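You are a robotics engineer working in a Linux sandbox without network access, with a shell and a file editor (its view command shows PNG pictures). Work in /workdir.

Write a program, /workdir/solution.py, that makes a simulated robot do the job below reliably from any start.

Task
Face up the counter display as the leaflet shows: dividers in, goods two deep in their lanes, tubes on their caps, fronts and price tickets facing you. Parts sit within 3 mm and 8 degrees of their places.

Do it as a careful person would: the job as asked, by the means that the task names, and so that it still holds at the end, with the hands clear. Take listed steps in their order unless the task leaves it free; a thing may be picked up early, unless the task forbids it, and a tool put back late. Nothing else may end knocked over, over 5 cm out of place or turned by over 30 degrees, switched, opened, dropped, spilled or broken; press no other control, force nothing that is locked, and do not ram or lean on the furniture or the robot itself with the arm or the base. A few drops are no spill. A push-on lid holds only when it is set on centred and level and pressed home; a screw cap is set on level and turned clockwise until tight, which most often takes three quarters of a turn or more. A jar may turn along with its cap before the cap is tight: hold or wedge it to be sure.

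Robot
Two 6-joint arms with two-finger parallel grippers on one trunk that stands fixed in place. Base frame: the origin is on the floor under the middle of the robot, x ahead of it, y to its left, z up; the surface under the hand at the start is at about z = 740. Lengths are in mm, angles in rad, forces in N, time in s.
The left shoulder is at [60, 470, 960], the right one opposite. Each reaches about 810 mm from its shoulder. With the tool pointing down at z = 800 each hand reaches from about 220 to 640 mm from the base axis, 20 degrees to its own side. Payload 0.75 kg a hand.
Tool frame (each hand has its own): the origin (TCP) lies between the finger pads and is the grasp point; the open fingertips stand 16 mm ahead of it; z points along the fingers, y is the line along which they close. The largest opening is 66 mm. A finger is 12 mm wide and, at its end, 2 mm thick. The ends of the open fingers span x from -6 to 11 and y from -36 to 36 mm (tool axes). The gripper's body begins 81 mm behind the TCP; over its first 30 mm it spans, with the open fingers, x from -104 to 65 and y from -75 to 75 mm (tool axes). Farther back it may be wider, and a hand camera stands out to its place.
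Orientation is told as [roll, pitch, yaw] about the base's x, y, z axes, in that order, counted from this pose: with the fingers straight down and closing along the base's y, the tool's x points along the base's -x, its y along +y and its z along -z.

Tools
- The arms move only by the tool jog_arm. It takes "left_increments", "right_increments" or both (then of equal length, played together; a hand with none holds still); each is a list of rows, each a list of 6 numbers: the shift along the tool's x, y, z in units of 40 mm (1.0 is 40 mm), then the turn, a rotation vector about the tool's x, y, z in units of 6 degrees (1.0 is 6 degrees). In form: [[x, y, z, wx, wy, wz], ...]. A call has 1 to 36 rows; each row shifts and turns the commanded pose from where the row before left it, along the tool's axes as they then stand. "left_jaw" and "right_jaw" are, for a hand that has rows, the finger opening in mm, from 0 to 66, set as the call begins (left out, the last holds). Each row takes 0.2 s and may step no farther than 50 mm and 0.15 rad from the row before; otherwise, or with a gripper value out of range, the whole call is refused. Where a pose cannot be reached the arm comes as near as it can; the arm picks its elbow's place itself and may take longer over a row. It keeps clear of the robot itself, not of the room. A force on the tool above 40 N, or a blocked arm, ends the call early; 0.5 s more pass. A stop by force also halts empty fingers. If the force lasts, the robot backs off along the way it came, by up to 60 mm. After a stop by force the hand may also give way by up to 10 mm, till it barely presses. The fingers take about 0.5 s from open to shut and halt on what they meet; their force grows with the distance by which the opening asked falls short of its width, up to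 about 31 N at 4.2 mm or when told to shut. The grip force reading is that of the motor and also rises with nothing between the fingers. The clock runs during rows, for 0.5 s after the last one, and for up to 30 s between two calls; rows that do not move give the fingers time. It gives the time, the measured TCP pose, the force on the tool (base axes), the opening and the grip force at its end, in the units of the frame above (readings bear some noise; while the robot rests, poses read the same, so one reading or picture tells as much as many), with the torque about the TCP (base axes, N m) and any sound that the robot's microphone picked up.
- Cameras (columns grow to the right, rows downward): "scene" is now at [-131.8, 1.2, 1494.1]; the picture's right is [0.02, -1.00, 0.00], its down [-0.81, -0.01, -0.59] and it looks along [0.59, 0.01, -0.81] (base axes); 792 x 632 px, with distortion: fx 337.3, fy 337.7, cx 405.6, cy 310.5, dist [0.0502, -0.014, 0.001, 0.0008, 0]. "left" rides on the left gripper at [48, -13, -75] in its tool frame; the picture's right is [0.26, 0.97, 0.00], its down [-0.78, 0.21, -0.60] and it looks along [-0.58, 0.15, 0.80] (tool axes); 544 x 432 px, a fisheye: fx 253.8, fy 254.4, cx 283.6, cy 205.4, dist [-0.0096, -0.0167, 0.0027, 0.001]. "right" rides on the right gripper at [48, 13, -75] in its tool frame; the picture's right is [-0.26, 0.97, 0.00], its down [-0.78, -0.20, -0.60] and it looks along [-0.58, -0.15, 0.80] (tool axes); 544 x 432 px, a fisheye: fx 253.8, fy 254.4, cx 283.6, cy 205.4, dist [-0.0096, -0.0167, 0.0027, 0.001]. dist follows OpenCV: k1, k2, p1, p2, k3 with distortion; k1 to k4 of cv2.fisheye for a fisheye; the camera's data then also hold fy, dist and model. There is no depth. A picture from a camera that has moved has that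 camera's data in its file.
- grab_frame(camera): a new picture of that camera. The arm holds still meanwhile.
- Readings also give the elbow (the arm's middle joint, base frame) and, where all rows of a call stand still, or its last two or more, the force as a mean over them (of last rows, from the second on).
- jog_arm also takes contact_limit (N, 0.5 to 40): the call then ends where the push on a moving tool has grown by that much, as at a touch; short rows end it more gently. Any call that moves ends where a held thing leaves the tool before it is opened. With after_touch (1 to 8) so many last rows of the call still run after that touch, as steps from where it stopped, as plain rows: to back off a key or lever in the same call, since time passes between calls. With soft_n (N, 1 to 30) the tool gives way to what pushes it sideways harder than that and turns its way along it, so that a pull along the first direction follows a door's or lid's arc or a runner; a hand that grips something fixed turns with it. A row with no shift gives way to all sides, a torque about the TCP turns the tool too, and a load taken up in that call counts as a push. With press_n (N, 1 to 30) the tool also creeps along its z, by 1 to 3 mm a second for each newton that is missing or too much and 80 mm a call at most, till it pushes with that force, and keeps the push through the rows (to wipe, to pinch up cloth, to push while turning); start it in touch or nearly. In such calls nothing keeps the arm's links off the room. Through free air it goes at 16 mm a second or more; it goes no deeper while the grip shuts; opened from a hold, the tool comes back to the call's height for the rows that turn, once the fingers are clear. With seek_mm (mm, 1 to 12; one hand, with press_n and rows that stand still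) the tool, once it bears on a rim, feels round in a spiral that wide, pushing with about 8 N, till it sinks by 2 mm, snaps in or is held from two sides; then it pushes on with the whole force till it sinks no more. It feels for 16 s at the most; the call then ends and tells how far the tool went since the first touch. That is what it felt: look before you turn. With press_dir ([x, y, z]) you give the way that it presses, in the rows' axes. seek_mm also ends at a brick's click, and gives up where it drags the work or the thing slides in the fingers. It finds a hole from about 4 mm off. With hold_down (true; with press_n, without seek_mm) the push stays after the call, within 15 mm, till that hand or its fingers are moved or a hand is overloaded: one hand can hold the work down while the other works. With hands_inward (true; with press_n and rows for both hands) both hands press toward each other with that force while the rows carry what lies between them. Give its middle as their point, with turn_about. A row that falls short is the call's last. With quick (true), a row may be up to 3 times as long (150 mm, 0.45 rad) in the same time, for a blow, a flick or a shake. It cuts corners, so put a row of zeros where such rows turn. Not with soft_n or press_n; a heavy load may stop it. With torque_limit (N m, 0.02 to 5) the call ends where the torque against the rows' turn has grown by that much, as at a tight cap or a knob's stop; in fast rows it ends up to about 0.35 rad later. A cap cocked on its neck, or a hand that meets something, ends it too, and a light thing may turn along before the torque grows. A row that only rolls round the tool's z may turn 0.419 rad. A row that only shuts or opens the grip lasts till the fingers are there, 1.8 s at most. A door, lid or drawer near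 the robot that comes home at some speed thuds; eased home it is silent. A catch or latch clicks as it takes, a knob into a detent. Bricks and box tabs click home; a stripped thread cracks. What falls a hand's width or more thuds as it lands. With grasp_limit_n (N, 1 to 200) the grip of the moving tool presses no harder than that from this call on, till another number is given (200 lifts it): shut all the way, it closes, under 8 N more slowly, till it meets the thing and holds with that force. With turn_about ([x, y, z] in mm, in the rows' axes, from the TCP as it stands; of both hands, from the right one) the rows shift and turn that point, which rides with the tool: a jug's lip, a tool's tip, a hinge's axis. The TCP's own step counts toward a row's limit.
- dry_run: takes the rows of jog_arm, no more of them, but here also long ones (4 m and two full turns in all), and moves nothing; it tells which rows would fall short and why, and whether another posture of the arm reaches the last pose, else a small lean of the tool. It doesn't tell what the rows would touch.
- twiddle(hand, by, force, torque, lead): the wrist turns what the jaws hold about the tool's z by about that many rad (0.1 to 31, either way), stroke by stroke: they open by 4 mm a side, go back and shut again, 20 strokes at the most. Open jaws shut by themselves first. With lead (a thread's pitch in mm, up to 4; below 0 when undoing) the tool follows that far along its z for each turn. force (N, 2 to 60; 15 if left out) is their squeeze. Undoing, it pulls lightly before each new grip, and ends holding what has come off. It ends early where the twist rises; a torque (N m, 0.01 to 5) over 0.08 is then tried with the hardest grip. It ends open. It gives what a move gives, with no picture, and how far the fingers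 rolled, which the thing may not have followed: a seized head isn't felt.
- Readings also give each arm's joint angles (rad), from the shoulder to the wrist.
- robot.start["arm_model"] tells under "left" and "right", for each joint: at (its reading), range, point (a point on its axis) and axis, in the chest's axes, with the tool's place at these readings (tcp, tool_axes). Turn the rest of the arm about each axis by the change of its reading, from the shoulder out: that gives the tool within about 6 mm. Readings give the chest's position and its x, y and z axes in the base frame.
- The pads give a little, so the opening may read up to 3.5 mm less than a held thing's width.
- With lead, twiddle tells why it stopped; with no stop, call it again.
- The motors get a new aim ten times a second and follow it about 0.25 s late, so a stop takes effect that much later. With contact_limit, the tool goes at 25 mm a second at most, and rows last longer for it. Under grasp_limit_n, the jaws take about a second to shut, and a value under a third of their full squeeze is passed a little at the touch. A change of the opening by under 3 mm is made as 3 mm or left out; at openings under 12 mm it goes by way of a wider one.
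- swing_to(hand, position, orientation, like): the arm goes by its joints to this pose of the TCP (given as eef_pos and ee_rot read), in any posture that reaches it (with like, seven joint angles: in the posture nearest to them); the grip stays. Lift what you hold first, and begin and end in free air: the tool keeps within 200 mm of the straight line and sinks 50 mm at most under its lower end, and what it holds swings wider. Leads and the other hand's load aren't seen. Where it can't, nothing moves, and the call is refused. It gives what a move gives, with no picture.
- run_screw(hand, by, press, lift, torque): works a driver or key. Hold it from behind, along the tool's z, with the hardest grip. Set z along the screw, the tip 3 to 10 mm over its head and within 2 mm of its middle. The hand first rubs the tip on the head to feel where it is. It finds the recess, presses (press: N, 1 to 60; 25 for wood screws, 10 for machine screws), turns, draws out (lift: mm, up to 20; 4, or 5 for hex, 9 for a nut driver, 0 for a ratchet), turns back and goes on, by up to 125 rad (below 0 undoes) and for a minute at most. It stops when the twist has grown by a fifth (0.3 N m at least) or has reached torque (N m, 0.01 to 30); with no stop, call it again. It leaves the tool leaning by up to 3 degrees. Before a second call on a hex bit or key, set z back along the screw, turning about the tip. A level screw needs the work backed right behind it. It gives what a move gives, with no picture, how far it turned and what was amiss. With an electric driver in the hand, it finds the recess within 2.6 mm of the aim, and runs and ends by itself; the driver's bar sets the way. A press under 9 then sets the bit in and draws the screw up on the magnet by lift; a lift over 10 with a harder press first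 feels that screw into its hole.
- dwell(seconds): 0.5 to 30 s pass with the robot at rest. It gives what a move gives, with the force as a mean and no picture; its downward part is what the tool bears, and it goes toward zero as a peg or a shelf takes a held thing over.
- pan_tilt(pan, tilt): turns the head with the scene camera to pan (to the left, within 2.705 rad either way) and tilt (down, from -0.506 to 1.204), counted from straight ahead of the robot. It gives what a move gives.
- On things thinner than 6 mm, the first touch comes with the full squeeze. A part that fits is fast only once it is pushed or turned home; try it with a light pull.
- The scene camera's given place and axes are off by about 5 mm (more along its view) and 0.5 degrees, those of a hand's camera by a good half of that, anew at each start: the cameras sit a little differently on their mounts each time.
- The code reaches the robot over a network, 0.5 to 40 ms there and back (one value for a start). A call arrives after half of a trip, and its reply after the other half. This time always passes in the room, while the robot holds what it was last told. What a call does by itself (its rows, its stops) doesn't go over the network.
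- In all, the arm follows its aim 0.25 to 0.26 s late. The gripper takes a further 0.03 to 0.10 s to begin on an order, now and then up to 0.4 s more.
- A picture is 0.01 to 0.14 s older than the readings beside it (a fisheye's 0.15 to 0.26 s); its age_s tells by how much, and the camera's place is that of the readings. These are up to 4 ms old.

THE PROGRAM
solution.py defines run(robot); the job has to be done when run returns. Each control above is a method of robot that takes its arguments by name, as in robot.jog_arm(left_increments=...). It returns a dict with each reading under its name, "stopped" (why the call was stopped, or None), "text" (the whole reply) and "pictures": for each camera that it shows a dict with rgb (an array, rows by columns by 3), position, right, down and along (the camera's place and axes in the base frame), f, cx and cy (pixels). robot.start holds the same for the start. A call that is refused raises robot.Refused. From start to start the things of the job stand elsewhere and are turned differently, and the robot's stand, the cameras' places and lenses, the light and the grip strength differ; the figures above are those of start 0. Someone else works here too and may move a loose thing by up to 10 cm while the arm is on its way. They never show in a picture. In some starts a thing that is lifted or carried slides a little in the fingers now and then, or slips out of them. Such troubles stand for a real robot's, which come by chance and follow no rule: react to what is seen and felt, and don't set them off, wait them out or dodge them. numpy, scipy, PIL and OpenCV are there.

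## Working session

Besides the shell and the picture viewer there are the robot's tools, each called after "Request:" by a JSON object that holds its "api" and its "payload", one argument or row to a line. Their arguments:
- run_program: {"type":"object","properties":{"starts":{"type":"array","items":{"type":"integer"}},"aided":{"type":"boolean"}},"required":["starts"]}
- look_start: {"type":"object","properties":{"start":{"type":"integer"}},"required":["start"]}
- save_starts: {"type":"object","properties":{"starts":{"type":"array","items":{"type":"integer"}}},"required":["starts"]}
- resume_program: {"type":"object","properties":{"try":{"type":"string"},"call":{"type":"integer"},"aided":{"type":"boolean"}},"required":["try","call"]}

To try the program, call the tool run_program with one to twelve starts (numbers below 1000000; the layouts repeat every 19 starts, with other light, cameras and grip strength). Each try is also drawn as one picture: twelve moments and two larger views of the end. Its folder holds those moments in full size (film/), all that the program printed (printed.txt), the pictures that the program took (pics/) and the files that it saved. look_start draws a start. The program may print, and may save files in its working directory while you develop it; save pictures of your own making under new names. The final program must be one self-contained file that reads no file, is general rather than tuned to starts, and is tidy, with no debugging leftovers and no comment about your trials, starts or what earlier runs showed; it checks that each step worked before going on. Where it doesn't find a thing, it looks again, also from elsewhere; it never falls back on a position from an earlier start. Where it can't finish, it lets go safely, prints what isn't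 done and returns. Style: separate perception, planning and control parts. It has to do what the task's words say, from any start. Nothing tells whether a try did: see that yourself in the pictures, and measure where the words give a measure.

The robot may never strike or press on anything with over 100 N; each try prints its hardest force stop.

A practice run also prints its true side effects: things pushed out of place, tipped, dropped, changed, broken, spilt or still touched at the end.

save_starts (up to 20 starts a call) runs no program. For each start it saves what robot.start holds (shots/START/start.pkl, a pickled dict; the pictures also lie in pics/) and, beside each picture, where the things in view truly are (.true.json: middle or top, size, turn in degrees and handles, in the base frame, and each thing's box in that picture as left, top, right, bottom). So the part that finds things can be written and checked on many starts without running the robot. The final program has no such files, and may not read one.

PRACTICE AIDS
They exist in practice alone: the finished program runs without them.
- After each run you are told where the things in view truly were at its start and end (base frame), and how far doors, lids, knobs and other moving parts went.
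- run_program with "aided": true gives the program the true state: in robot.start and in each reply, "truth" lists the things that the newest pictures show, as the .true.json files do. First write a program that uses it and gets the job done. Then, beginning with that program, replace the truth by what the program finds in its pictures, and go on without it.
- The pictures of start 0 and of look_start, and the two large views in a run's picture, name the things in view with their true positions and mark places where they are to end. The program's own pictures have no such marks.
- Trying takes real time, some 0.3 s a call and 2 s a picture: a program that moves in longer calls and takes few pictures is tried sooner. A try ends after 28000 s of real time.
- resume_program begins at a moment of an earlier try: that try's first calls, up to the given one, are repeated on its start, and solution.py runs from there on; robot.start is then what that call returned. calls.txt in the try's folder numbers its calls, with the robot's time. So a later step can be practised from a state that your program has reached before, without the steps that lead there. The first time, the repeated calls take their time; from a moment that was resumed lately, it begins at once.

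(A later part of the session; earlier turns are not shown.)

```bash
cd /workdir && cat src/d_belief.py src/d_finder.py
```

```text
# ======================================================================
# Perception: what is where
# ======================================================================

RESTING = np.array([1, 1, 0.02, 0.0003, 0.0003, 0.015])
SLOTTED = np.array([0.2, 0.5, 0.6, 0.015, 0.025, 0.004])
FREE = np.array([1, 1, 1, 0.015, 0.015, 0.015])
PINCHED = np.array([1, 0.25, 1, 0.004, 0.02, 0.004])
BARELY_SEEN, FAIRLY_SEEN, WELL_SEEN, PLAINLY_SEEN = 0.28, 0.38, 0.5, 0.7
MOST_ASKEW, TURN_PER_MM = 6 * DEG, 2.3 * DEG
PICTURE_NOISE = np.array([0.12, 0.12, 0.12, 0.001, 0.001, 0.001])


def freedom(thing):
    """The ways in which a thing may have moved a little: on its foot or side, in a slot, or between the fingers."""
    if thing.carrier is None:
        rocks = thing.has_fallen or thing.place and thing.place.depth
        return np.diag(SLOTTED if thing.kind in TICKETS else FREE if rocks else RESTING)
    lever = np.cross(np.eye(3), thing.local[:3, 3]).T
    return np.block([[np.eye(3), lever], [np.zeros((3, 3)), np.eye(3)]]) * PINCHED


class Belief:
    """A Kalman filter over all that is uncertain. Each owner keeps its own mean and is nudged from here."""

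    def __init__(self):
        self.rows, self.covariance = {}, np.zeros((0, 0))

    def reset(self, owner, spread):
        if owner not in self.rows:
            self.rows[owner] = len(self.covariance) + np.arange(len(spread))
            self.covariance = np.pad(self.covariance, (0, len(spread)))
        self.loosen(owner, spread, np.zeros(len(spread)))

    def loosen(self, owner, spread, keep=None):
        """Add doubt, given as standard deviations or as a matrix whose columns are ways to move."""
        rows = self.rows[owner]
        if keep is not None:
            self.covariance[rows] *= keep[:, None]
            self.covariance[:, rows] *= keep
        modes = np.diag(spread) if spread.ndim == 1 else spread
        self.covariance[np.ix_(rows, rows)] += modes @ modes.T

    def project(self, slopes):
        """The map from the state to the owners' pose errors, and their covariance as one picture sees them."""
        projection = np.zeros((6 * len(slopes), len(self.covariance)))
        for index, (owner, slope) in enumerate(slopes.items()):
            projection[6 * index:6 * index + 6, self.rows[owner]] = slope
        return projection, projection @ self.covariance @ projection.T + np.diag(np.tile(PICTURE_NOISE ** 2, len(slopes)))

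    def absorb(self, projection, before, fit):
        gain = np.linalg.solve(before, projection @ self.covariance).T
        self.covariance -= gain @ (before - fit.covariance) @ gain.T
        self.covariance = (self.covariance + self.covariance.T) / 2
        step = gain @ fit.x
        for owner, rows in self.rows.items():
            owner.nudge(step[rows])


class HandSense:
    """Where a hand and its camera truly are: the motors' readings plus errors learned from pictures.

    The errors are the joints' zeros, their bending under load, a shift and turn of the tool, a shift and
    tilt of the shoulder, and a passing part that is forgotten as the arm moves.
    """
    DOUBT = np.r_[0.012, 0.012, 0.018, 0.04, 0.03, 0.05, 0.001, 0.005, 0.006, 0.006, [1.0] * 3, [0.004] * 3,
                  [2.5] * 3, [0.002] * 2, 0.0015, 0.0015, 0.002, 0.003, 0.003, 0.003]
    range, learns = 430.0, True

    def __init__(self, hand, belief):
        self.name, self.model, self.belief = hand, Kinematics(hand), belief
        self.errors, self.payload = np.zeros(len(self.DOUBT)), 0.0
        self.motors = self.last_seen = np.zeros(6)
        self.body = Body(hand_shape(WIDE_OPEN), pose())
        self.mount = pose()
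        belief.reset(self, self.DOUBT)

    def effects(self, q):
        """How each error shows in the joint angles."""
        tool, slope, none = self.model.tool(q), self.model.jacobian(q), np.zeros((3, 3))
        tilts = np.vstack([np.cross(np.eye(3)[:2], tool[:3, 3] - self.model.shoulder).T, np.eye(3)[:, :2]])
        twists = np.c_[np.block([[tool[:3, :3], none], [none, tool[:3, :3]]]), np.eye(6)[:, :3], tilts]
        weighted = slope.T * [1, 1, 1, 4e4, 4e4, 4e4]
        return np.c_[np.eye(6), np.diag(self.model.torques(q, self.payload))[:, 1:5],
                     np.linalg.solve(weighted @ slope + 30 * np.eye(6), weighted @ twists), np.eye(6)]

    def motors_for(self, q):
        """The readings at which the arm truly has a posture."""
        return q - self.effects(q) @ self.errors

    def update(self):
        self.q = self.motors
        for _ in range(2):
            self.q = self.motors + self.q - self.motors_for(self.q)
        self.body.local = self.model.tool(self.q)

    def nudge(self, step):
        self.errors += step
        self.update()

    def age(self):
        """Forget the passing errors as far as the arm has moved since its last picture."""
        keep = np.ones(len(self.DOUBT))
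        keep[-6:] = 0.97 * np.exp(-np.linalg.norm(self.motors - self.last_seen) / 0.6)
        self.belief.loosen(self, self.DOUBT * np.sqrt(1.00002 - keep ** 2), keep)
        self.last_seen = self.motors
        self.nudge(self.errors * (keep - 1))

    def slope(self):
        return self.model.jacobian(self.q) @ self.effects(self.q)

    def bodies(self, q=None):
        """The arm and its fingers as they are, or as they would be in a posture."""
        if q is None:
            return [self.model.body(self.q), self.body]
        return [self.model.body(q), Body(self.body.shape, self.model.tool(q))]

    def find_mount(self, picture, reading):
        """Place the camera on the hand by the open fingers in its picture."""
        view, fingers = View(picture), Body(hand_shape(WIDE_OPEN), pose())
        view.gain = np.full(3, 190 / np.percentile(view.rgb, 85))
        told = inverse(reading) @ view.pose

        def place(x):
            view.pose = nudged(told, x)
        align([(view, [fingers], [fingers])], place, np.diag(np.repeat([2.0, 0.003], 3) ** 2), 0, (2, 1.5, 1, 0.5, 0.2, 0))
        self.mount = view.pose


class HeadSense:
    """Where the scene camera truly is. Once it no longer learns, its pictures only tell whether things are still there."""
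    name, mount, range, learns = "scene", pose(), np.inf, True

    def __init__(self, view, belief):
        self.body = Body(Shape([block((-1, 1), (-1, 1), (-9, -8), BLACK, False)]), view.pose)
        self.nudge = self.body.nudge
        belief.reset(self, np.repeat([5.0, 0.009], 3))

    def age(self):
        pass

    @staticmethod
    def slope():
        return np.eye(6)


class Scene:
    """The display, the things and the rest of the table as the pictures have shown them."""

    def __init__(self):
        self.belief = Belief()
        self.hands = [HandSense(hand, self.belief) for hand in SIDES]
        self.display = Body(DISPLAY, standing(380, 0, TABLE_Z))
        self.table = Body(TABLE, pose(), self.display)
        self.backdrop = [Body(CARTONS, pose(), self.display)]
        self.things = [Thing(kind.shape, pose(), kind=kind, missing=True) for kind in STOCK]

    def bodies(self, but=()):
        """All that has to be kept clear of."""
        return [body for body in [self.display, self.table] + self.backdrop + self.things if body not in but]

    def present(self, but=()):
        """All that pictures should show."""
        return self.bodies([*but] + [thing for thing in self.things if thing.missing]) + [ROBOT_BASE]

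    def where(self, place):
        return self.display.pose @ place.local

    def offset(self, thing):
        """The pose of a placed thing, counted from its place."""
        return inverse(self.where(thing.place)) @ thing.pose

    def lean(self, thing):
        """How far the middle of a placed thing is behind that of its place."""
        return (transform(self.offset(thing), thing.shape.centre) - thing.shape.centre)[0]

    def sits_well(self, thing, tolerance=3.0):
        """Whether a placed thing is within so many mm of its place and as nearly square. A groove holds a divider in line."""
        off = self.offset(thing)
        turn = abs(wrap(yaw_of(off), thing.kind.period))
        if thing.kind in GOODS:
            return tilt_of(off) < MOST_ASKEW and max(np.linalg.norm(off[:2, 3]), turn / TURN_PER_MM) < tolerance
        return max(turn, tilt_of(off)) < MOST_ASKEW and off[2, 3] < 2.5 and (thing.kind is DIVIDER or abs(self.lean(thing)) < tolerance)

    def settle(self, body, at, spread):
        """Believe a body to be at a pose, within so many mm, whatever was believed before."""
        body.local = at
        self.belief.reset(body, spread * (freedom(body) if isinstance(body, Thing) else RESTING * [1, 1, 1, 1, 1, 0.15]))

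    def take(self, thing, sense, grasp, twist):
        """Believe a thing to be in a hand: shifted to the fingers' middle and, unless it is round, lying flat on them."""
        thing.hand_over(sense.body)
        local = thing.local @ standing(0, 0, 0, twist)
        pinch = transform(local, grasp.pose[:3, 3])
        swivel = np.zeros(3) if thing.kind.round else np.cross(local[:3, :3] @ grasp.pose[:3, 1], (0, 1, 0))
        thing.local = nudged(local, np.r_[0, -pinch[1], 0, swivel], pinch)
        thing.place, thing.votes, thing.looks, sense.payload = None, None, 0, thing.kind.mass
        self.belief.reset(thing, 1.5 * freedom(thing))

    def leave(self, thing, sense, at, place):
        """Believe a thing to have left a hand and to rest at a pose."""
        thing.carrier, thing.place, sense.payload = None, place, 0.0
        self.settle(thing, at, 2)

    def fit(self, sense, view, tracked, bodies, search):
        """Align a picture with the models; the scene itself stays as it is."""
        senses = [sense] + [hand for hand in self.hands if hand is not sense and any(b.carrier is hand.body for b in tracked)]
        movers = [each.body for each in senses] + tracked
        origins = [body.local for body in movers]
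        projection, covariance = self.belief.project({each: each.slope() for each in senses} | {body: np.eye(6) for body in tracked})

        def place(x):
            for body, origin, step in zip(movers, origins, x.reshape(-1, 6)):
                body.local = nudged(origin, step)
            view.pose = sense.body.pose @ sense.mount
        fit = align([(view, tracked, bodies)], place, covariance, search, (1, 0.6, 0.3, 0.15, 0, 0) if search else (2.2, 1, 0.4, 0, 0))
        place(0 * fit.x)
        return projection, covariance, fit

    def is_near_grooves(self, thing):
        """Whether a thing is a divider in or low over the deck, where its edges and the grooves' look alike."""
        foot = transform(inverse(self.display.pose), thing.pose[:3, 3])
        return thing.kind is DIVIDER and foot[2] > 10 and DISPLAY.hull.distance(foot) < 30

    def can_track(self, body, sense, view):
        """A held tube is too near its hand's camera, and a divider near the grooves must not be seen edge-on."""
        if body is not self.display and self.is_near_grooves(body):
            return abs(transform(inverse(body.pose), view.pose[:3, 3])[1]) > 60
        return body.carrier is not sense.body or not body.kind.round

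    def observe(self, sense, view, others=()):
        """Learn from a picture. Gives for each body that should show clearly how well it does."""
        sense.age()
        view.pose = sense.body.pose @ sense.mount
        bodies = self.present() + [sense.body, *others]
        balance(view, bodies)
        near = [b for b in [self.display] + [thing for thing in self.things if sense.learns or thing.is_loose]
                if b in bodies and np.linalg.norm(b.centre - view.pose[:3, 3]) < sense.range + b.shape.radius]
        tracked = [b for b in near if self.can_track(b, sense, view) and len(expected_edges(view, b, bodies).points) >= 10]
        for body in tracked:
            if body is not self.display:
                self.belief.loosen(body, 0.15 * freedom(body))
        seen = {}
        while tracked:
            tries = [self.fit(sense, view, tracked, bodies, 0)]
            if overall(tries[0][2]) < 0.6:
                tries.append(self.fit(sense, view, tracked, bodies, 40))
            projection, covariance, fit = max(tries, key=lambda result: overall(result[2]))
            seen.update({b: fit.support[b] for b in tracked if fit.count[b] >= 20})
            if not sense.learns:
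                break
            if min(fit.support.values()) >= FAIRLY_SEEN:
                self.belief.absorb(projection, covariance, fit)
                break
            tracked = [b for b in tracked if fit.support[b] >= FAIRLY_SEEN]
        view.pose = sense.body.pose @ sense.mount
        return seen


def overall(fit):
    return sum(fit.support[b] * n for b, n in fit.count.items()) / max(sum(fit.count.values()), 1)


# ======================================================================
# Perception: finding things
# ======================================================================

CLEAR_LEAD, PRINT_LEAD = 3000.0, 400.0
CLOSE_RANGE, LOOKS_AROUND = 480.0, 4
SLIDING = np.array([1, 0, 1, 0, 1, 0])
SLOT_LEANS = np.arange(-20, 21, 5) * DEG
BARE_TABLE = Body(Shape([block((200, 1000), (-1000, 1000), (700, TABLE_Z), TABLE_COLOUR)]), pose())


def spot_grid(xs, ys, step):
    return corners(np.arange(xs[0], xs[1] + 1, step), np.arange(ys[0], ys[1] + 1, step), (0,))


def facing_share(view, thing):
    """How squarely a camera looks at a thing's front or back: 1 from straight ahead, 0 from edge-on."""
    return abs(unit(transform(inverse(thing.pose), view.pose[:3, 3]) - thing.shape.centre)[0])


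def print_lead(thing):
    """By how much their prints speak for the way round that goods are believed to be."""
    return thing.facing[0] - thing.facing[1:].max() if thing.kind in GOODS else np.inf


def is_sure(thing):
    """Whether a thing has been seen from close by, and no other way of turning it fits the pictures nearly as well."""
    if thing.missing or not thing.confirmed or print_lead(thing) < PRINT_LEAD:
        return False
    if thing.votes is None:
        return True
    count = len(thing.votes)
    rivals = np.abs(wrap(np.arange(count) - np.argmax(thing.votes), count)) > 2
    return thing.votes.max() - thing.votes[rivals].max() > CLEAR_LEAD


def is_doubtful(thing):
    """Whether looks from all sides have not borne out a find, so that the thing may well be elsewhere."""
    return thing.is_loose and not thing.confirmed and thing.looks >= LOOKS_AROUND


def bears_out(search, kind, at, rival=0.0):
    """Whether a thing found by its colours has room at that pose, and its edges show there, clearly better than a rival's."""
    body = Thing(kind.shape, at, kind=kind)

    def place(x):
        body.local = nudged(at, x)
    fit = align([(search.view, [body], search.bodies + [body])], place, (4 * freedom(body) * [1, 1, 1, 1, 1, 2]) ** 2)
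    return fit.support[body] >= max(FAIRLY_SEEN, rival + 0.15) and kind.cloud.clearance(body.pose, search.bodies, 5) > -5


class Finder:
    """Finds the display and the things in pictures, and notices when a thing is no longer where it was."""

    def __init__(self, scene):
        self.scene = scene

    def find_display(self, sense, view):
        """Look for the display, and the leaflet behind it, in a picture of the whole table."""
        scene = self.scene
        balance(view, [Body(TABLE, standing(380, 0, TABLE_Z))])
        spots = spot_grid((260, 520), (-460, 460), 20) + TABLE_Z * UP
        found = Search(view).against([BARE_TABLE]).locate(DISPLAY, spots, pose(turn_z(np.linspace(-0.3, 0.3, 7))), 20)
        scene.settle(scene.display, found.pose, 15)
        if found.quality < 2 or scene.observe(sense, view).get(scene.display, 0) < 0.6:
            return False
        spots = transform(scene.display.pose, spot_grid((340, 560), (-260, 260), 20))
        found = Search(view).against(scene.present()).locate(LEAFLET, spots, pose(turn_z(np.linspace(-0.45, 0.45, 15))), 20)
        leaflet = Body(LEAFLET, found.pose)

        def place(x):
            leaflet.local = nudged(found.pose, x)
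        align([(view, [leaflet], scene.present() + [leaflet])], place, np.diag((12 * RESTING * [1, 1, 1, 1, 1, 0.3]) ** 2))
        leaflet.hand_over(scene.display)
        scene.backdrop.append(leaflet)
        return True

    def look(self, sense, view, others=(), suspect=None, only=False, thorough=False):
        """Learn from a picture. Loose things that fit it badly are checked on; if thorough, all that are not sure.

        The suspect may have shifted more than usual; with only, no other thing is checked on.
        """
        scene, search = self.scene, Search(view)
        seen = scene.observe(sense, view, others)
        before = [(thing.local, thing.missing) for thing in scene.things]
        for thing in [suspect] if only else sorted(scene.things, key=lambda thing: thing.missing):
            around, support = scene.present(but=[thing]) + [sense.body, *others], seen.get(thing)
            if thing is suspect and seen.get(thing, 1) < PLAINLY_SEEN:
                support = self.refit(view, thing, around, support)
            if thing.is_loose and (seen.get(thing, 1) < WELL_SEEN and support < WELL_SEEN or thorough and not is_sure(thing)):
                self.check(search.against(around), thing, support)
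            elif thing is suspect and thing in seen and thing.place is thing.carrier is None and support < BARELY_SEEN:
                thing.missing, thing.looks = True, 0
            if thing.missing and (thorough or thing in seen) or thorough and is_doubtful(thing):
                (self.seek_ticket if thing.kind in TICKETS else self.seek)(search.against(around), thing)
        if any(thing.local is not local or thing.missing != missing for thing, (local, missing) in zip(scene.things, before)):
            seen = scene.observe(sense, view, others)
        for thing in scene.things:
            if view.fisheye and seen.get(thing, 0) >= FAIRLY_SEEN and np.linalg.norm(thing.centre - view.pose[:3, 3]) < CLOSE_RANGE:
                thing.confirmed |= seen[thing] >= WELL_SEEN
                thing.was_seen |= thing.confirmed
                if thing.carrier is None and print_lead(thing) < 6 * PRINT_LEAD:
                    self.face(view, thing, scene.present() + [sense.body, *others])
        return seen

    def refit(self, view, thing, around, support):
        """Fit a thing anew, up to a centimetre off or slid farther down in the fingers, and give its support.

        It is believed there if that clearly betters the support that it has. A ticket seen edge-on would fit in many ways.
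        """
        if thing.kind in TICKETS and facing_share(view, thing) < 0.5:
            return support
        origin, modes, bodies, fits = thing.local, freedom(thing), around + [thing], {}
        due = max(len(expected_edges(view, thing, bodies).points), 25)

        def fit_from(start, handicap):
            def place(x):
                thing.local = nudged(start, x)
            fit = align([(view, [thing], bodies)], place, 4 * modes @ modes.T)
            fits[fit.support[thing] * min(fit.count[thing] / due, 1) - handicap] = thing.local

        def fit_around(middle, ways):
            thing.local = middle
            for step in list(likely_steps(view, expected_edges(view, thing, bodies), 12 * modes * ways)):
                fit_from(nudged(middle, step), 0.11)

        fit_from(origin, 0)
        if thing.carrier is None:
            fit_around(origin, 1)
        elif not self.scene.is_near_grooves(thing):
            fit_around(origin, SLIDING)
            if max(support, *fits) < 0.6 and thing.kind not in TICKETS:
                fit_around(shifted(origin, -20 * thing.carrier.pose[2, :3]), SLIDING)
        best, thing.local = max(fits), origin
        if best < max(support + 0.06, FAIRLY_SEEN):
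            return support
        self.scene.settle(thing, fits[best], 2)
        return best

    @staticmethod
    def face(view, thing, bodies):
        """Weigh by its prints which way round a thing is, and believe it to be the likeliest way."""
        if facing_share(view, thing) < 0.3:
            return
        ways = thing.local @ thing.kind.twins[:len(thing.facing)]
        for index, way in enumerate(ways):
            thing.local = way
            thing.facing[index] += print_evidence(view, thing, bodies)
        best = np.argmax(thing.facing) if print_lead(thing) < -PRINT_LEAD / 2 else 0
        thing.local, thing.facing = ways[best], thing.facing[np.arange(len(ways)) ^ best]

    def adopt(self, thing, at, votes, spread=5.0):
        """Believe a thing to be where a search has found it, which a closer look has yet to confirm."""
        thing.missing, thing.confirmed, thing.place, thing.looks = False, False, None, 0
        self.scene.settle(thing, at, spread)
        thing.votes, thing.facing = votes, np.zeros(len(thing.stance))

    def check(self, search, thing, support):
        """Weigh how a loose thing is turned and whether it was moved. support: how well its edges fit, if any show."""
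        gain, shown, whole = search.score(thing.shape, thing.pose, 2500)
        if shown < 0.45 * whole or search.view.fisheye and np.linalg.norm(thing.centre - search.view.pose[:3, 3]) > 1.3 * CLOSE_RANGE:
            return
        span, looks = 24 if support is None or support < WELL_SEEN else 4, thing.looks
        found = search.locate(thing.shape, thing.spot + spot_grid((-span, span), (-span, span), 8), thing.stance, 8)
        moved = np.linalg.norm(transform(found.pose, thing.shape.centre) - thing.centre) > 10 or thing.turn_from(found.pose) > 0.4
        if (span > 4 and (moved or not thing.confirmed) and found.gains.max() > max(gain + CLEAR_LEAD, 0.5 * shown)
                and bears_out(search, thing.kind, found.pose, thing.confirmed * (support or 0))):
            self.adopt(thing, found.pose, found.gains.max(0))
        elif gain < 0.5 * shown and (not thing.confirmed if support is None else support < BARELY_SEEN):
            thing.missing, looks = True, 0
        elif thing.votes is not None:
            thing.votes = thing.votes + found.gains.max(0)
            yaw = np.argmax(thing.votes)
            best = found.poses[np.argmax(found.gains[:, yaw]), yaw]
            if thing.turn_from(best) > 0.4:
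                self.adopt(thing, best, thing.votes)
        thing.looks = looks

    def seek_ticket(self, search, thing):
        """Look for a ticket in the rack, and for a lost one also in its slot: either way round, leaning either way, not edge-on."""
        place = next(place for place in PLACES if place.kind is thing.kind)
        seats = self.scene.display.pose @ np.array([place.local, *standing(0, np.array(RACK_Y), RACK_Z)])
        seat, lean, yaw = (a.ravel() for a in np.meshgrid(np.arange(not thing.was_seen, len(seats)), SLOT_LEANS, (0, np.pi)))
        poses = seats[seat] @ pose(turn_y(lean), 6 * UP) @ standing(0, 0, -6, yaw)
        gains, shown, whole = search.score(thing.shape, poses, 2500)
        best = np.argmax(gains - CLEAR_LEAD * ((yaw > 0) + 0.3 * (lean != 0)))
        if (gains[best] > 1.5 * shown[best] and shown[best] > 0.35 * whole[best]
                and facing_share(search.view, Body(thing.shape, seats[seat[best]])) > 0.35):
            self.adopt(thing, poses[best], None, 2 if lean[best] or not seat[best] else 1)
            thing.place = None if seat[best] or yaw[best] else place

    def seek(self, search, thing):
        """Look all over the table for a missing or doubtful thing. What has been seen and lost may have fallen over."""
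        scene, shape, finds = self.scene, thing.shape, []
        spots = spot_grid((TABLE_X[0] + 12, 420), (TABLE_Y[0] + 12, TABLE_Y[1] - 12), 10)
        spots = transform(scene.display.pose, spots[DISPLAY.hull.distance(spots + 10 * UP) > 6])
        if not thing.missing:
            spots = spots[np.linalg.norm(spots - thing.spot, axis=1) > 60]
        for ways in thing.kind.stances[:None if thing.was_seen else 1]:
            middle = transform(ways[0, 0], shape.centre)
            at, shown = search.lookup(spots[:, None] + np.c_[[0.3, 1.0, 1.4, 1.7]] * middle)
            likely = spots[(search.surprise[at] * shown).max(1) > 3]
            for _ in range(3):
                found = search.locate(shape, likely, ways, 10) if len(likely) else None
                if found is None or found.quality < 1.5:
                    break
                if found.share > (0.35 if thing.missing else 0.55) and bears_out(search, thing.kind, found.pose):
                    finds.append(found)
                    break
                likely = likely[np.linalg.norm((likely - transform(found.pose, shape.centre))[:, :2], axis=1) > 40]
        if finds:
            found = max(finds, key=lambda find: find.gains.max())
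            self.adopt(thing, found.pose, found.gains.max(0))
```

```bash
cd /workdir && cat src/e_paths.py src/f_plans.py
```

```text
# ======================================================================
# Planning: paths
# ======================================================================

@dataclass
class Mover:
    """An arm, its finger gap and what it holds, among obstacles."""
    arm: Kinematics
    bodies: list
    gap: float = WIDE_OPEN
    load: Cloud = None
    in_hand: np.ndarray = None

    def clearance(self, q, limit=30.0):
        """The least room that arm, hand and load have in each of a stack of postures, up to a limit."""
        elbow, wrist, tool, _ = self.arm.links(np.atleast_2d(q))
        shoulder = self.arm.shoulder
        balls = np.stack([shoulder + (elbow - shoulder) * t for t in (0.4, 0.6, 0.8, 1)]
                         + [elbow + (wrist - elbow) * t for t in (0.15, 0.3, 0.45, 0.6, 0.75, 0.88, 1)]
                         + [wrist + 40 * tool[:, :3, 2]], 1)
        least = np.full(len(tool), float(limit))
        for body in self.bodies:
            hull = body.shape.hull
            local = transform(inverse(body.pose), balls)
            at, ball = np.nonzero(np.linalg.norm(local - hull.centre, axis=-1) < hull.radius + ARM_RADII + limit)
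            if len(at):
                np.minimum.at(least, at, hull.distance(local[at, ball]) - ARM_RADII[ball])
        parts = [(hand_cloud(self.arm.hand, round(self.gap)), tool)]
        if self.load is not None:
            parts.append((self.load, tool @ self.in_hand))
        for cloud, poses in parts:
            least = np.minimum(least, cloud.clearance(poses, self.bodies + [ROBOT_BASE], limit))
            apart = np.linalg.norm(transform(poses, cloud.centres)[:, :, None] - balls[:, None, :6], axis=-1)
            least = np.minimum(least, (apart - cloud.radii[:, None] - ARM_RADII[:6]).min((1, 2)) + 15)
        return least

    def tilt(self, q):
        return tilt_of(self.arm.tool(q) @ self.in_hand) if self.load is not None else np.zeros(len(q))

    def passable(self, a, b, room, tilt):
        """Whether the straight way between two postures keeps so much room; less will do near its ends."""
        count = 3 + int(np.abs(b - a) @ [35, 35, 25, 12, 18, 9])
        part = np.linspace(0, 1, count)
        way = a + part[:, None] * (b - a)
        if self.tilt(way).max() > tilt:
            return False
        ends = self.clearance(way[[0, -1]], room) - 2
        needed = np.minimum(room - 2, np.minimum(ends[0] + 40 * part, ends[1] + 40 * (1 - part)))
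        return all(np.all(self.clearance(way[k::4], room) >= needed[k::4]) for k in (2, 0, 1, 3) if k < count)

    def roomiest(self, q, tools):
        """Of some tool poses, the one to which a short straight line leads with good room, also in the joints; or None."""
        options = []
        for tool in tools:
            line = self.arm.line(q, tool)
            if line is not None:
                room, slack = self.clearance(line), min(self.arm.slack(line[-1]), 0.06)
                options.append((min(room.min(), 9) + room.mean() / 4 + 80 * slack - 3 * np.abs(line[-1] - q).max(), tool))
        return max(options, key=lambda option: option[0], default=(0, None))[1]

    def waypoints(self, a, b, count, rng):
        """Random postures above the table with the tool turned much as at either end."""
        ends = self.arm.tool(np.array([a, b]))
        mix = rng.random((count, 1))
        places = ends[0, :3, 3] * mix + ends[1, :3, 3] * (1 - mix) + rng.normal(0, 1, (count, 3)) * [90, 90, 0]
        places[:, 2] = rng.uniform(ends[:, 2, 3].min(), 1220, count)
        scale = rng.choice([0.2, 0.8, 2.0], count)
        turns = turn_z(rng.normal(0, scale)) @ turn_y(rng.normal(0, 0.15, count)) @ turn_x(rng.normal(0, 0.15, count))
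        q = self.arm.solve(pose(turns @ ends[rng.integers(2, size=count), :3, :3], places)).reshape(-1, 6)
        raised = np.array([a, b])[rng.integers(2, size=count // 5)]
        raised[:, 1:3] += rng.normal((-0.3, 0.1), 0.2, (len(raised), 2))
        q = np.vstack([q, raised])
        return q[self.arm.slack(q) > 0.03]

    def route(self, a, b, rng):
        """Postures to pass on the way from a to b, ending with b; None if none is found."""
        level = self.tilt(np.array([a, b])).max()
        for count, room, tilt in ((0, 28, 0.4), (100, 28, 0.4), (250, 22, 0.7), (400, 14, 1.2), (600, 13, 1.2)):
            nodes = np.array([a, b])
            if count:
                more = self.waypoints(a, b, count, rng)
                nodes = np.vstack([nodes, more[(self.clearance(more, room) >= room) & (self.tilt(more) < level + tilt)]])
            cost = np.linalg.norm((nodes[:, None] - nodes) * JOINT_WEIGHT, axis=-1)
            cost, passed = cost + 0.15 * cost ** 2 + 0.3, set()
            for _ in range(1 + count // 2):
                total, before = dijkstra(cost, indices=0, return_predecessors=True)
                if np.isinf(total[1]):
                    break
                chain = [1]
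                while chain[0]:
                    chain.insert(0, before[chain[0]])
                for i, j in zip(chain, chain[1:]):
                    if (i, j) not in passed and not self.passable(nodes[i], nodes[j], room, level + tilt):
                        cost[i, j] = cost[j, i] = np.inf
                        break
                    passed.add((i, j))
                else:
                    return nodes[chain[1:]]
        return None


# ======================================================================
# Planning: which hand takes what, how, and by way of which spots
# ======================================================================

MODELS = tuple(Kinematics(hand) for hand in SIDES)
MARGIN = np.array([0.1, 0.05, 0.17, 0.1, 0.1, 0.1])
EASY_TORQUE = 10.7
STANDOFF, HOP_COST, ORDER_WEIGHT = 90.0, 5.0, 2.5
LIFTS = (30.0, 56.0, 112.0)
TWISTS = np.array([-50, -35, -18, 18, 35, 50]) * DEG
SURE_TWIST = 20 * DEG
TICKET_LEANS = np.array([12, 15, 18, 21, 24]) * DEG
PUSH_LEANS = np.arange(15, 36, 3) * DEG
TICKET_BITE = 3.5
GRIP, OUTSIDE, ABOVE, GATE = 0, 4, 6, 8
SIGHT_LINES = 4000
HAND_CORNERS = np.vstack([solid.points for solid in finger_solids(WIDE_OPEN)] + gripper_parts("left"))
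ANY_THING = Shape([block(TABLE_X, TABLE_Y, (0, 205))])


def stations(tools, lift):
    """Tool poses on the empty hand's way from a grasp (up to OUTSIDE) and on the loaded hand's (up to GATE)."""
    back = np.array([0, 12, 28, 55, STANDOFF, 0, 0, 25, 50])[:, None]
    up = np.array([0, 0, 0, 0, 0, 0.5, 1, 1, 1])[:, None] * lift
    return shifted(tools[..., None, :, :], up * UP - back * tools[..., None, :3, 2])


def reach(tools, payload, caution=1.0):
    """Postures for rows of tool poses, by arm and wrist bend, and the strain of each row on joint limits and shoulder."""
    q = np.swapaxes(np.stack([model.solve(tools) for model in MODELS]), -2, -3)
    room = np.minimum(q - JOINT_LOW, JOINT_HIGH - q).min(-2) / MARGIN
    room[..., 4] = np.minimum(room[..., 4], np.abs(q[..., 4]).min(-1) / 0.25)
    easy = (room.min(-1) > caution) & (np.ptp(q, axis=-2).max(-1) < 1.5 - 0.3 * caution)
    strain = np.where(easy, np.sum(np.maximum(room, 1) ** -2.0, -1), np.inf)
    strain[easy] += (2 * np.maximum(MODELS[0].torques(q[easy, GRIP], payload)[:, 1] - EASY_TORQUE, 0)) ** 2
    return q, strain


@dataclass
class Visit:
    """A hand's visit to a pose of a thing: the postures at its stations, and how the thing is lifted and twisted."""
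    arm: Kinematics
    pose: np.ndarray
    lift: float
    twist: float
    postures: np.ndarray

    @property
    def grip(self):
        """The tool's pose at the grasp, counted from the thing."""
        return inverse(self.pose) @ self.arm.tool(self.postures[GRIP])


def swept(thing, visit):
    """The postures that mark out the room an arm takes as it puts a thing down; it leans farther to push a ticket home."""
    postures, push = visit.postures[[GRIP, OUTSIDE, ABOVE, GATE]], None
    if thing.kind in TICKETS:
        lean = np.arcsin(abs(visit.arm.tool(postures[0])[2, 1]))
        leaning = visit.pose @ pose(turn_y(lean - PUSH_LEANS[-1])) @ visit.grip
        push = visit.arm.track(stations(leaning, 0)[:OUTSIDE + 1], postures[0])
    return postures if push is None else np.vstack([postures, push[[GRIP, OUTSIDE]]])


class Access:
    """The cheapest known visits to take or leave a thing somewhere, by arm, grasp and wrist bend.

    Visits that are much like a shunned one cost more.
    """

    def __init__(self, kind, shunned=()):
        self.kind, self.shunned = kind, shunned
        self.costs = np.full((2, len(kind.grasps), 2), np.inf)
        self.visits = np.empty(self.costs.shape, object)

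    @property
    def least(self):
        return self.costs.min()

    @property
    def best(self):
        return self.visits.flat[np.argmin(self.costs)]

    def add(self, at, lift, bodies, twist=0.0, extra=0.0, caution=1.0):
        """Try all grasps on the thing at a pose, and keep the visits that are cheaper than those known."""
        kind, at_turned = self.kind, at @ standing(0, 0, 0, twist)
        things = [body for body in bodies if isinstance(body, Thing)]
        if kind.cloud.clearance(at, things, 5) < -6:
            return self
        tried = np.flatnonzero([grasp.steers or not twist for grasp in kind.grasps])
        q, costs = reach(stations(at_turned @ kind.tools[tried], lift), kind.mass, caution)
        costs += extra + np.array([kind.grasps[i].cost / 2 for i in tried])[:, None]
        for visit in self.shunned:
            arm = MODELS.index(visit.arm)
            apart = np.linalg.norm((q[arm, :, :, GRIP] - visit.postures[GRIP]) * JOINT_WEIGHT, axis=-1)
            costs[arm] += 4 * np.exp(-np.nan_to_num(apart / 0.25) ** 2)
        gaps = np.array([WIDE_OPEN if twist else kind.grasps[i].gap for i in tried])
        loose = [thing for thing in things if thing.is_loose]
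        fixed = [body for body in bodies if body not in loose]
        needed = min(1.5, kind.cloud.clearance(shifted(at, 3 * UP), bodies, 5) - 0.7) - 2 * (1 - caution)
        for arm, gap in itertools.product(range(2), set(gaps)):
            row, bend = np.nonzero((costs[arm] < self.costs[arm, tried]) & (gaps == gap)[:, None])
            if not len(row):
                continue
            ways, grasp = q[arm, row, bend], tried[row]
            room = np.minimum(*[Mover(MODELS[arm], group, gap).clearance(ways.reshape(-1, 6), 25 + more) - more
                                for group, more in ((fixed, 0), (loose, 4 * caution))]).reshape(len(ways), -1).min(1)
            tools = MODELS[arm].tool(ways[:, [GRIP, ABOVE - 1, ABOVE, ABOVE + 1, GATE]])
            shut = hand_cloud(MODELS[arm].hand, round(min(kind.grasps[i].width for i in grasp)))
            room = np.minimum(room, shut.clearance(tools, things, 25).min(1))
            carried = tools[:, 1:] @ inverse(kind.tools[grasp, None])
            free = (kind.cloud.clearance(carried, bodies, 5).min(1) > needed) & (room > 3.5 * caution)
            total = costs[arm, row, bend] + np.where(free, (9.5 / np.maximum(room, 1)) ** 3, np.inf)
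            total[free] += self.grazing(carried[free, 1], carried[free, -1], things)
            for k in np.flatnonzero(total < self.costs[arm, grasp, bend]):
                index = arm, grasp[k], bend[k]
                self.costs[index], self.visits[index] = total[k], Visit(MODELS[arm], at, lift, twist, ways[k])
        return self

    def grazing(self, lifted, drawn_back, things):
        """The cost of each way on which the thing, once lifted, passes closer by other things than it was."""
        room = self.kind.cloud.clearance(np.linspace(lifted, drawn_back, 6), things, 11) if len(lifted) else np.zeros((1, 0))
        return ((room[0] - room.min(0)) / 4) ** 3


@dataclass
class Hop:
    """One carry of a thing: into its place, or else to a spot on the table, with a visit to the place ahead.

    A hop that only nudges leaves the thing where it is.
    """
    thing: Thing
    place: Place
    grasp: Grasp
    source: Visit
    target: Visit
    cost: float
    ahead: Visit = None
    nudges: bool = False


class Planner:
    def __init__(self, scene, rng):
        self.scene, self.rng = scene, rng
        self.spot_tables, self.entry_costs, self.shunned = {}, {}, []

    def exit(self, thing, bodies):
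        """The ways to take a thing from where it is."""
        access = Access(thing.kind.fallen if thing.has_fallen else thing.kind, self.shunned)
        local = transform(inverse(self.scene.display.pose), thing.centre)
        steers = any(grasp.steers for grasp in access.kind.grasps) and tilt_of(thing.pose) < 0.1
        for lift in LIFTS if DISPLAY.hull.distance(local) < 110 else LIFTS[:1]:
            access.add(thing.pose, lift, bodies, extra=(lift - LIFTS[0]) / 200)
            for twist in TWISTS if steers and access.least > 0.9 else ():
                access.add(thing.pose, lift, bodies, twist, 1 + (twist / 0.6) ** 2 + (lift - LIFTS[0]) / 200)
        return access

    def entry(self, place, bodies, kind=None, caution=1.0):
        """The ways to put a thing into its place. A ticket has to go in leaning, for the goods stand close behind."""
        access, at = Access(kind or place.kind, self.shunned), self.scene.where(place)
        if place.kind in TICKETS:
            for lean in TICKET_LEANS:
                leaning = at @ pose(turn_y(-lean), (place.depth - TICKET_BITE) * UP)
                access.add(leaning, place.lift, bodies, extra=(lean / 0.2) ** 2, caution=caution)
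        else:
            for yaw in np.arange(0, 2 * np.pi - 0.1, place.kind.period):
                access.add(at @ standing(0, 0, 0, yaw), place.lift, bodies, caution=caution)
        return access

    def nudge(self, thing):
        """A hop that lays the open fingertips around the top of a ticket which leans in its slot."""
        access, bodies, top = Access(thing.kind, self.shunned), self.scene.bodies(but=[thing]), (TICKET_PINCH_Z + 6) * UP
        for lean in PUSH_LEANS:
            around = pose(self.scene.where(thing.place)[:3, :3] @ turn_y(-lean), transform(thing.pose, top)) @ pose(None, -top)
            access.add(around, thing.place.lift, bodies, extra=((lean - PUSH_LEANS.mean()) / 0.1) ** 2)
        if np.isinf(access.least):
            return None
        visit, grasp = replace(access.best, pose=thing.pose), thing.kind.grasps[np.argmin(access.costs.min((0, 2)))]
        return Hop(thing, thing.place, grasp, visit, visit, access.least, nudges=True)

    def spots(self, kind):
        """Poses all over the table, for fallen goods also lying ones, and the strain of each by arm and grasp."""
        if kind not in self.spot_tables:
            x, y, yaw = self.rng.uniform((TABLE_X[0] + 25, -560, -np.pi), (300, 560, np.pi), (5000, 3)).T
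            x[::3] = self.rng.uniform(TABLE_X[0] + 25, -30, len(x[::3]))
            poses = self.scene.table.pose @ standing(x, y, 0, yaw)
            if kind.grasps is kind.cross_grasps:
                poses = poses @ self.rng.choice(np.concatenate([ways.reshape(-1, 4, 4) for ways in kind.stances]), len(poses))
            poses = poses[(np.abs(poses[:, 1, 3]) < 480) & (self.room_at(kind, poses, [self.scene.display]) > 12)][:1800]
            strain = np.concatenate([self.strain_at(kind, part) for part in batches(poses, 60)], 1)
            self.spot_tables[kind] = poses, np.moveaxis(strain, 0, 1) + [grasp.cost / 2 for grasp in kind.grasps]
        return self.spot_tables[kind]

    def strain_at(self, kind, poses):
        """How hard a thing is to reach on the bare table, by arm, pose and grasp."""
        tools = poses[:, None] @ kind.tools
        lowest = tools[..., 2, 3] + (tools[..., 2, :3] @ HAND_CORNERS.T).min(-1)
        strain = reach(stations(tools, LIFTS[0])[:, :, [GRIP, OUTSIDE]], kind.mass)[1].min(-1)
        return np.where(lowest > self.scene.table.pose[2, 3] + 3.5, strain, np.inf)

    def room_at(self, kind, poses, bodies):
        """How far a thing standing at each pose would be from other bodies and from the table's edge."""
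        inside = transform(inverse(self.scene.table.pose) @ poses, kind.shape.hull.points)
        edge = np.minimum(inside[..., 0] - TABLE_X[0], TABLE_Y[1] - np.abs(inside[..., 1])).min(1)
        return np.minimum(edge, kind.cloud.clearance(poses, [b for b in bodies if b is not self.scene.table], 70))

    def hop(self, thing, place, source, target, onward=0.0):
        """The best single carry between two accesses that does not tip the thing far on its way."""
        costs, hops = source.costs[..., None] + target.costs[:, :, None], []
        for arm, index, first, second in np.argwhere(np.isfinite(costs) & (costs < costs.min() + 6)):
            grasp, visits = source.kind.grasps[index], (source.visits[arm, index, first], target.visits[arm, index, second])
            way = np.linspace(*(visit.postures[GATE] for visit in visits), 9)
            tilts = tilt_of(MODELS[arm].tool(way) @ inverse(grasp.pose))
            swing = (tilts.max() - tilts[[0, -1]].max()) / (0.3 if grasp.steers else 0.55)
            cost = costs[arm, index, first, second] + 0.25 * np.linalg.norm((way[-1] - way[0]) * JOINT_WEIGHT) + swing ** 2
            if swing < 2 and not (place and abs(visits[0].twist) > SURE_TWIST):
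                hops.append(Hop(thing, place, grasp, *visits, cost + onward))
        return min(hops, key=lambda hop: hop.cost, default=None)

    def relay(self, thing, source, finish, bodies, allowed=None):
        """The first hop of the cheapest chain of spots. finish: the last hop's cost by arm and grasp.

        With allowed, a test of spots, the thing is only to be set aside on one that passes it.
        """
        poses, strain = self.spots(source.kind)
        room = self.room_at(thing.kind, poses, bodies)
        crowding = np.where((room > 14) & (allowed is None or allowed(poses)), (25 / np.maximum(room, 1)) ** 2, np.inf)
        poses, strain, crowding = (values[np.isfinite(crowding)] for values in (poses, strain, crowding))
        walk = np.linalg.norm(poses[:, :3, 3] - thing.pose[:3, 3], axis=1) / 400
        start, checked = source.costs.min(-1), {}
        for _ in range(80 if len(poses) else 0):
            last = (strain + finish).min((1, 2)) + crowding
            middle = strain + last[:, None, None] + HOP_COST
            before = (strain + middle.min(0)).min((1, 2)) + crowding
            onward = np.minimum(last, before)
            if allowed is not None:
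                onward = crowding + 0.5 * np.minimum(onward, 20)
            total = (strain + start).min((1, 2)) + onward + walk
            chain = [np.argmin(total)]
            if np.isinf(total[chain[0]]):
                return None
            if allowed is None and before[chain[0]] < last[chain[0]]:
                chain.append(np.argmin((middle + strain[chain[0]]).min((1, 2))))
            unchecked = [spot for spot in chain if spot not in checked]
            if unchecked:
                checked[unchecked[0]] = Access(source.kind, self.shunned).add(poses[unchecked[0]], LIFTS[0], bodies)
                strain[unchecked[0]] = np.maximum(checked[unchecked[0]].costs.min(-1) - 0.3, 0)
                continue
            hop = self.hop(thing, None, source, checked[chain[0]], onward[chain[0]] + HOP_COST)
            if hop is not None:
                return hop
            crowding[chain[0]] = np.inf
        return None

    def stand_up(self, thing):
        """The first hop of a way to stand fallen goods on the table again; they may have to be laid down another way first."""
        def upright(poses):
            return tilt_of(poses) < 0.1
        bodies = self.scene.bodies(but=[thing])
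        source, (poses, strain) = self.exit(thing, bodies), self.spots(thing.kind.fallen)
        finish = strain[upright(poses)].min(0)
        hops = self.relay(thing, source, finish, bodies, upright), self.relay(thing, source, finish + HOP_COST, bodies)
        return min(filter(None, hops), key=lambda hop: hop.cost, default=None)

    def outlook(self, filled, waiting):
        """The least cost of entering all waiting places, in the best order, once others are filled."""
        costs = []
        for place in waiting:
            beside = frozenset(p for p in filled if np.linalg.norm(p.local[:2, 3] - place.local[:2, 3]) < 125)
            if (place, beside) not in self.entry_costs:
                bodies = [self.scene.display, *self.scene.backdrop] + [Body(p.kind.shape, self.scene.where(p)) for p in beside]
                self.entry_costs[place, beside] = self.entry(place, bodies).costs.min(initial=40)
            costs.append(self.entry_costs[place, beside] + self.outlook(filled | {place}, waiting - {place}))
        return min(costs, default=0.0)

    def first_hops(self, jobs, ignored=()):
        """For pairs of a thing and a place, the first hop of a way that brings it there; cheapest first."""
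        filled, waiting = {thing.place for thing in self.scene.things} - {None}, {place for _, place in jobs}
        hops, others = [], []
        for thing, place in jobs:
            bodies = self.scene.bodies(but=(thing, *ignored))
            source, target = self.exit(thing, bodies), self.entry(place, bodies)
            if np.isinf(source.least + target.least):
                continue
            later = ORDER_WEIGHT * self.outlook(filled | {place}, waiting - {place}) + (ORDER_WEIGHT - 1) * target.least
            hops += filter(None, [self.hop(thing, place, source, target, later)])
            if thing.kind not in TICKETS:
                others.append((source.least + target.least + later, thing, source, target, later, bodies))
        for least, thing, source, target, later, bodies in sorted(others, key=lambda job: job[0]):
            if least + HOP_COST + 2 < min((hop.cost for hop in hops), default=np.inf):
                hop = self.relay(thing, source, target.costs.min(-1) + later, bodies)
                hops += [replace(hop, ahead=target.best)] if hop else []
        return sorted(hops, key=lambda hop: hop.cost)

    def aside(self, thing, keep_off):
        """A hop that sets a thing down in the open, well away from some points."""
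        bodies = self.scene.bodies(but=[thing])
        source, place = self.exit(thing, bodies), next(p for p in PLACES[::-1] if p.kind is thing.kind)

        def allowed(poses):
            x, y, _ = transform(inverse(self.scene.display.pose), poses[:, :3, 3]).T
            apart = np.linalg.norm(poses[:, None, :2, 3] - keep_off[:, :2], axis=-1).min(1)
            return (apart > 150) & ((x < 0) | (np.abs(y) > 300))
        return self.relay(thing, source, self.entry(place, [self.scene.display], source.kind).costs.min(-1), bodies, allowed)

    def clearing_hop(self, wanted):
        """A hop that sets aside a loose thing which is in the way of a wanted hop, or of the one after it."""
        visits = [visit for visit in (wanted.source, wanted.target, wanted.ahead) if visit]
        room = {thing: min(Mover(visit.arm, [thing]).clearance(visit.postures).min() for visit in visits)
                for thing in self.scene.things if thing.is_loose and thing is not wanted.thing}
        blockers = sorted((thing for thing in room if room[thing] < 13), key=room.get)
        links = [visit.arm.links(visit.postures) for visit in visits]
        passed = np.vstack([np.linspace(wrists, tools[:, :3, 3], 5).reshape(-1, 3) for _, wrists, tools, _ in links])
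        hop = next(filter(None, (self.aside(thing, passed) for thing in blockers)), None)
        return hop and replace(hop, cost=wanted.cost + len(blockers) * (HOP_COST + 1))

    def shut_in(self):
        """The loose goods that would be hard to take once the rows are filled."""
        scene = self.scene
        bare = [scene.display, scene.table, *scene.backdrop]
        rows = [Body(place.kind.shape, scene.where(place)) for place in PLACES if place.kind in GOODS]
        near = [thing for thing in scene.things if thing.is_loose and thing.kind in GOODS
                and np.linalg.norm(transform(inverse(scene.display.pose), thing.pose[:3, 3]) - (200, 0, 0)) < 290]
        return [thing for thing in near if self.exit(thing, bare + rows).least > self.exit(thing, bare).least + 4]

    def next_hop(self, jobs):
        """The best next move toward the jobs; None if nothing can be done."""
        hops = self.first_hops(jobs)
        best = hops[0].cost if hops else np.inf
        if jobs[0][1].step == 2:
            for thing in self.shut_in():
                own = [hop for hop in hops if hop.thing is thing]
                hop = own[0] if own and own[0].cost < best + HOP_COST else self.aside(thing, thing.pose[None, :3, 3])
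                if hop is not None:
                    return hop
        filled = {thing.place for thing in self.scene.things} - {None}
        if best > ORDER_WEIGHT * self.outlook(filled, {place for _, place in jobs}) + HOP_COST + 3:
            for wanted in self.first_hops(jobs, [thing for thing in self.scene.things if thing.is_loose])[:3]:
                if wanted.cost + HOP_COST + 1 < min((hop.cost for hop in hops), default=np.inf):
                    hops += filter(None, [self.clearing_hop(wanted)])
        return min(hops, key=lambda hop: hop.cost, default=None)

    def onward(self, hop, q):
        """How a hop goes on from a posture, with the thing as it really sits in the fingers: as planned, or else to any spot.

        A ticket does not stand by itself.
        """
        thing, bodies = hop.thing, self.scene.bodies(but=[hop.thing])
        kind = replace(thing.kind, grasps=[replace(hop.grasp, pose=inverse(thing.local))])
        source, here = Access(kind), (MODELS.index(hop.source.arm), 0, int(q[4] < 0))
        source.costs[here], source.visits[here] = 0, replace(hop.source, postures=np.tile(q, (GATE + 1, 1)))
        if hop.place:
            target = self.entry(hop.place, bodies, kind, 0.5)
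        else:
            target = Access(kind).add(hop.target.pose, hop.target.lift, bodies, caution=0.5)
        planned = self.hop(thing, hop.place, source, target)
        if planned or thing.kind in TICKETS:
            return planned
        return self.relay(thing, source, np.zeros((2, 1)), bodies, lambda poses: np.ones(len(poses), bool))

    def viewpoints(self, sense, point, around, tilt, far):
        """Postures from which a hand's camera sees a point along some of the lines of sight given by angles and length."""
        sight = turn_z(around) @ turn_y(np.pi - tilt) @ turn_z(self.rng.uniform(-np.pi, np.pi, SIGHT_LINES))
        cameras = pose(sight @ turn_x(self.rng.uniform(-0.35, 0.05, SIGHT_LINES)), point - far[:, None] * sight[..., 2])
        q = sense.model.solve(cameras @ inverse(sense.mount))
        q = q[(sense.model.slack(q) > 0.12) & (np.abs(q[..., 4]) > 0.3)]
        return q, (sense.model.tool(q) @ sense.mount)[:, :3, 3]

    def first_free(self, sense, postures, others=()):
        """The first of some postures that keeps well clear of the scene, and above all things while any is still about."""
        scene = self.scene
        about = any(thing.missing or thing.is_loose for thing in scene.things)
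        mover = Mover(sense.model, [*scene.bodies(), *others] + about * [Body(ANY_THING, scene.table.pose)])
        for part in batches(postures, 100):
            free = part[mover.clearance(part, 30) >= 30] if len(part) else part
            if len(free):
                return free[0]
        return None

    def vantage(self, sense, point, distance=280.0, azimuth=None):
        """A posture close to its present one from which a hand's camera sees a point."""
        draw = partial(self.rng.uniform, size=SIGHT_LINES)
        around = draw(-np.pi, np.pi) if azimuth is None else azimuth + draw(-0.4, 0.4)
        q, eyes = self.viewpoints(sense, point, around, draw(0 if azimuth is None else 0.55, 0.95), draw(0.75, 1.7) * distance)
        cost = np.linalg.norm((q - sense.q) * JOINT_WEIGHT, axis=-1) + 2 * np.abs(np.linalg.norm(eyes - point, axis=1) / distance - 1)
        return self.first_free(sense, q[np.argsort(cost)])

    def lookout(self, sense, holder, thing, visit):
        """A posture from which the idle hand's camera sees much of a thing as it is put down, across the holding fingers."""
        draw, point = partial(self.rng.uniform, size=SIGHT_LINES), transform(visit.pose, thing.shape.centre)
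        q, eyes = self.viewpoints(sense, point, draw(-np.pi, np.pi), draw(0.5, 1.35), draw(0.5, 1) * sense.range)
        arms = [holder.bodies(posture) for posture in swept(thing, visit)]
        points, normals, _, _ = thing.shape.swatches
        blinds, far, shown = self.scene.present(but=[thing]) + arms[0], np.linalg.norm(eyes - point, axis=1), np.zeros(len(q))
        for start, normal in zip(transform(visit.pose, points[:60]), normals[:60] @ visit.pose[:3, :3].T):
            rays = unit(eyes - start)
            depths = [b.shape.hull.cast(transform(inverse(b.pose), start), rays @ b.pose[:3, :3])[0] for b in blinds]
            shown += (np.min(depths, 0) > far) * np.maximum(rays @ normal, 0) / 60
        worth = shown / far * (0.3 + np.abs(unit(eyes - point) @ visit.arm.tool(visit.postures[GRIP])[:3, 1]))
        order = np.argsort(0.15 * np.linalg.norm((q - sense.q) * JOINT_WEIGHT, axis=-1) - np.log(worth + 1e-9))
        return self.first_free(sense, q[order[shown[order] > 0.04]], sum(arms, []))
```

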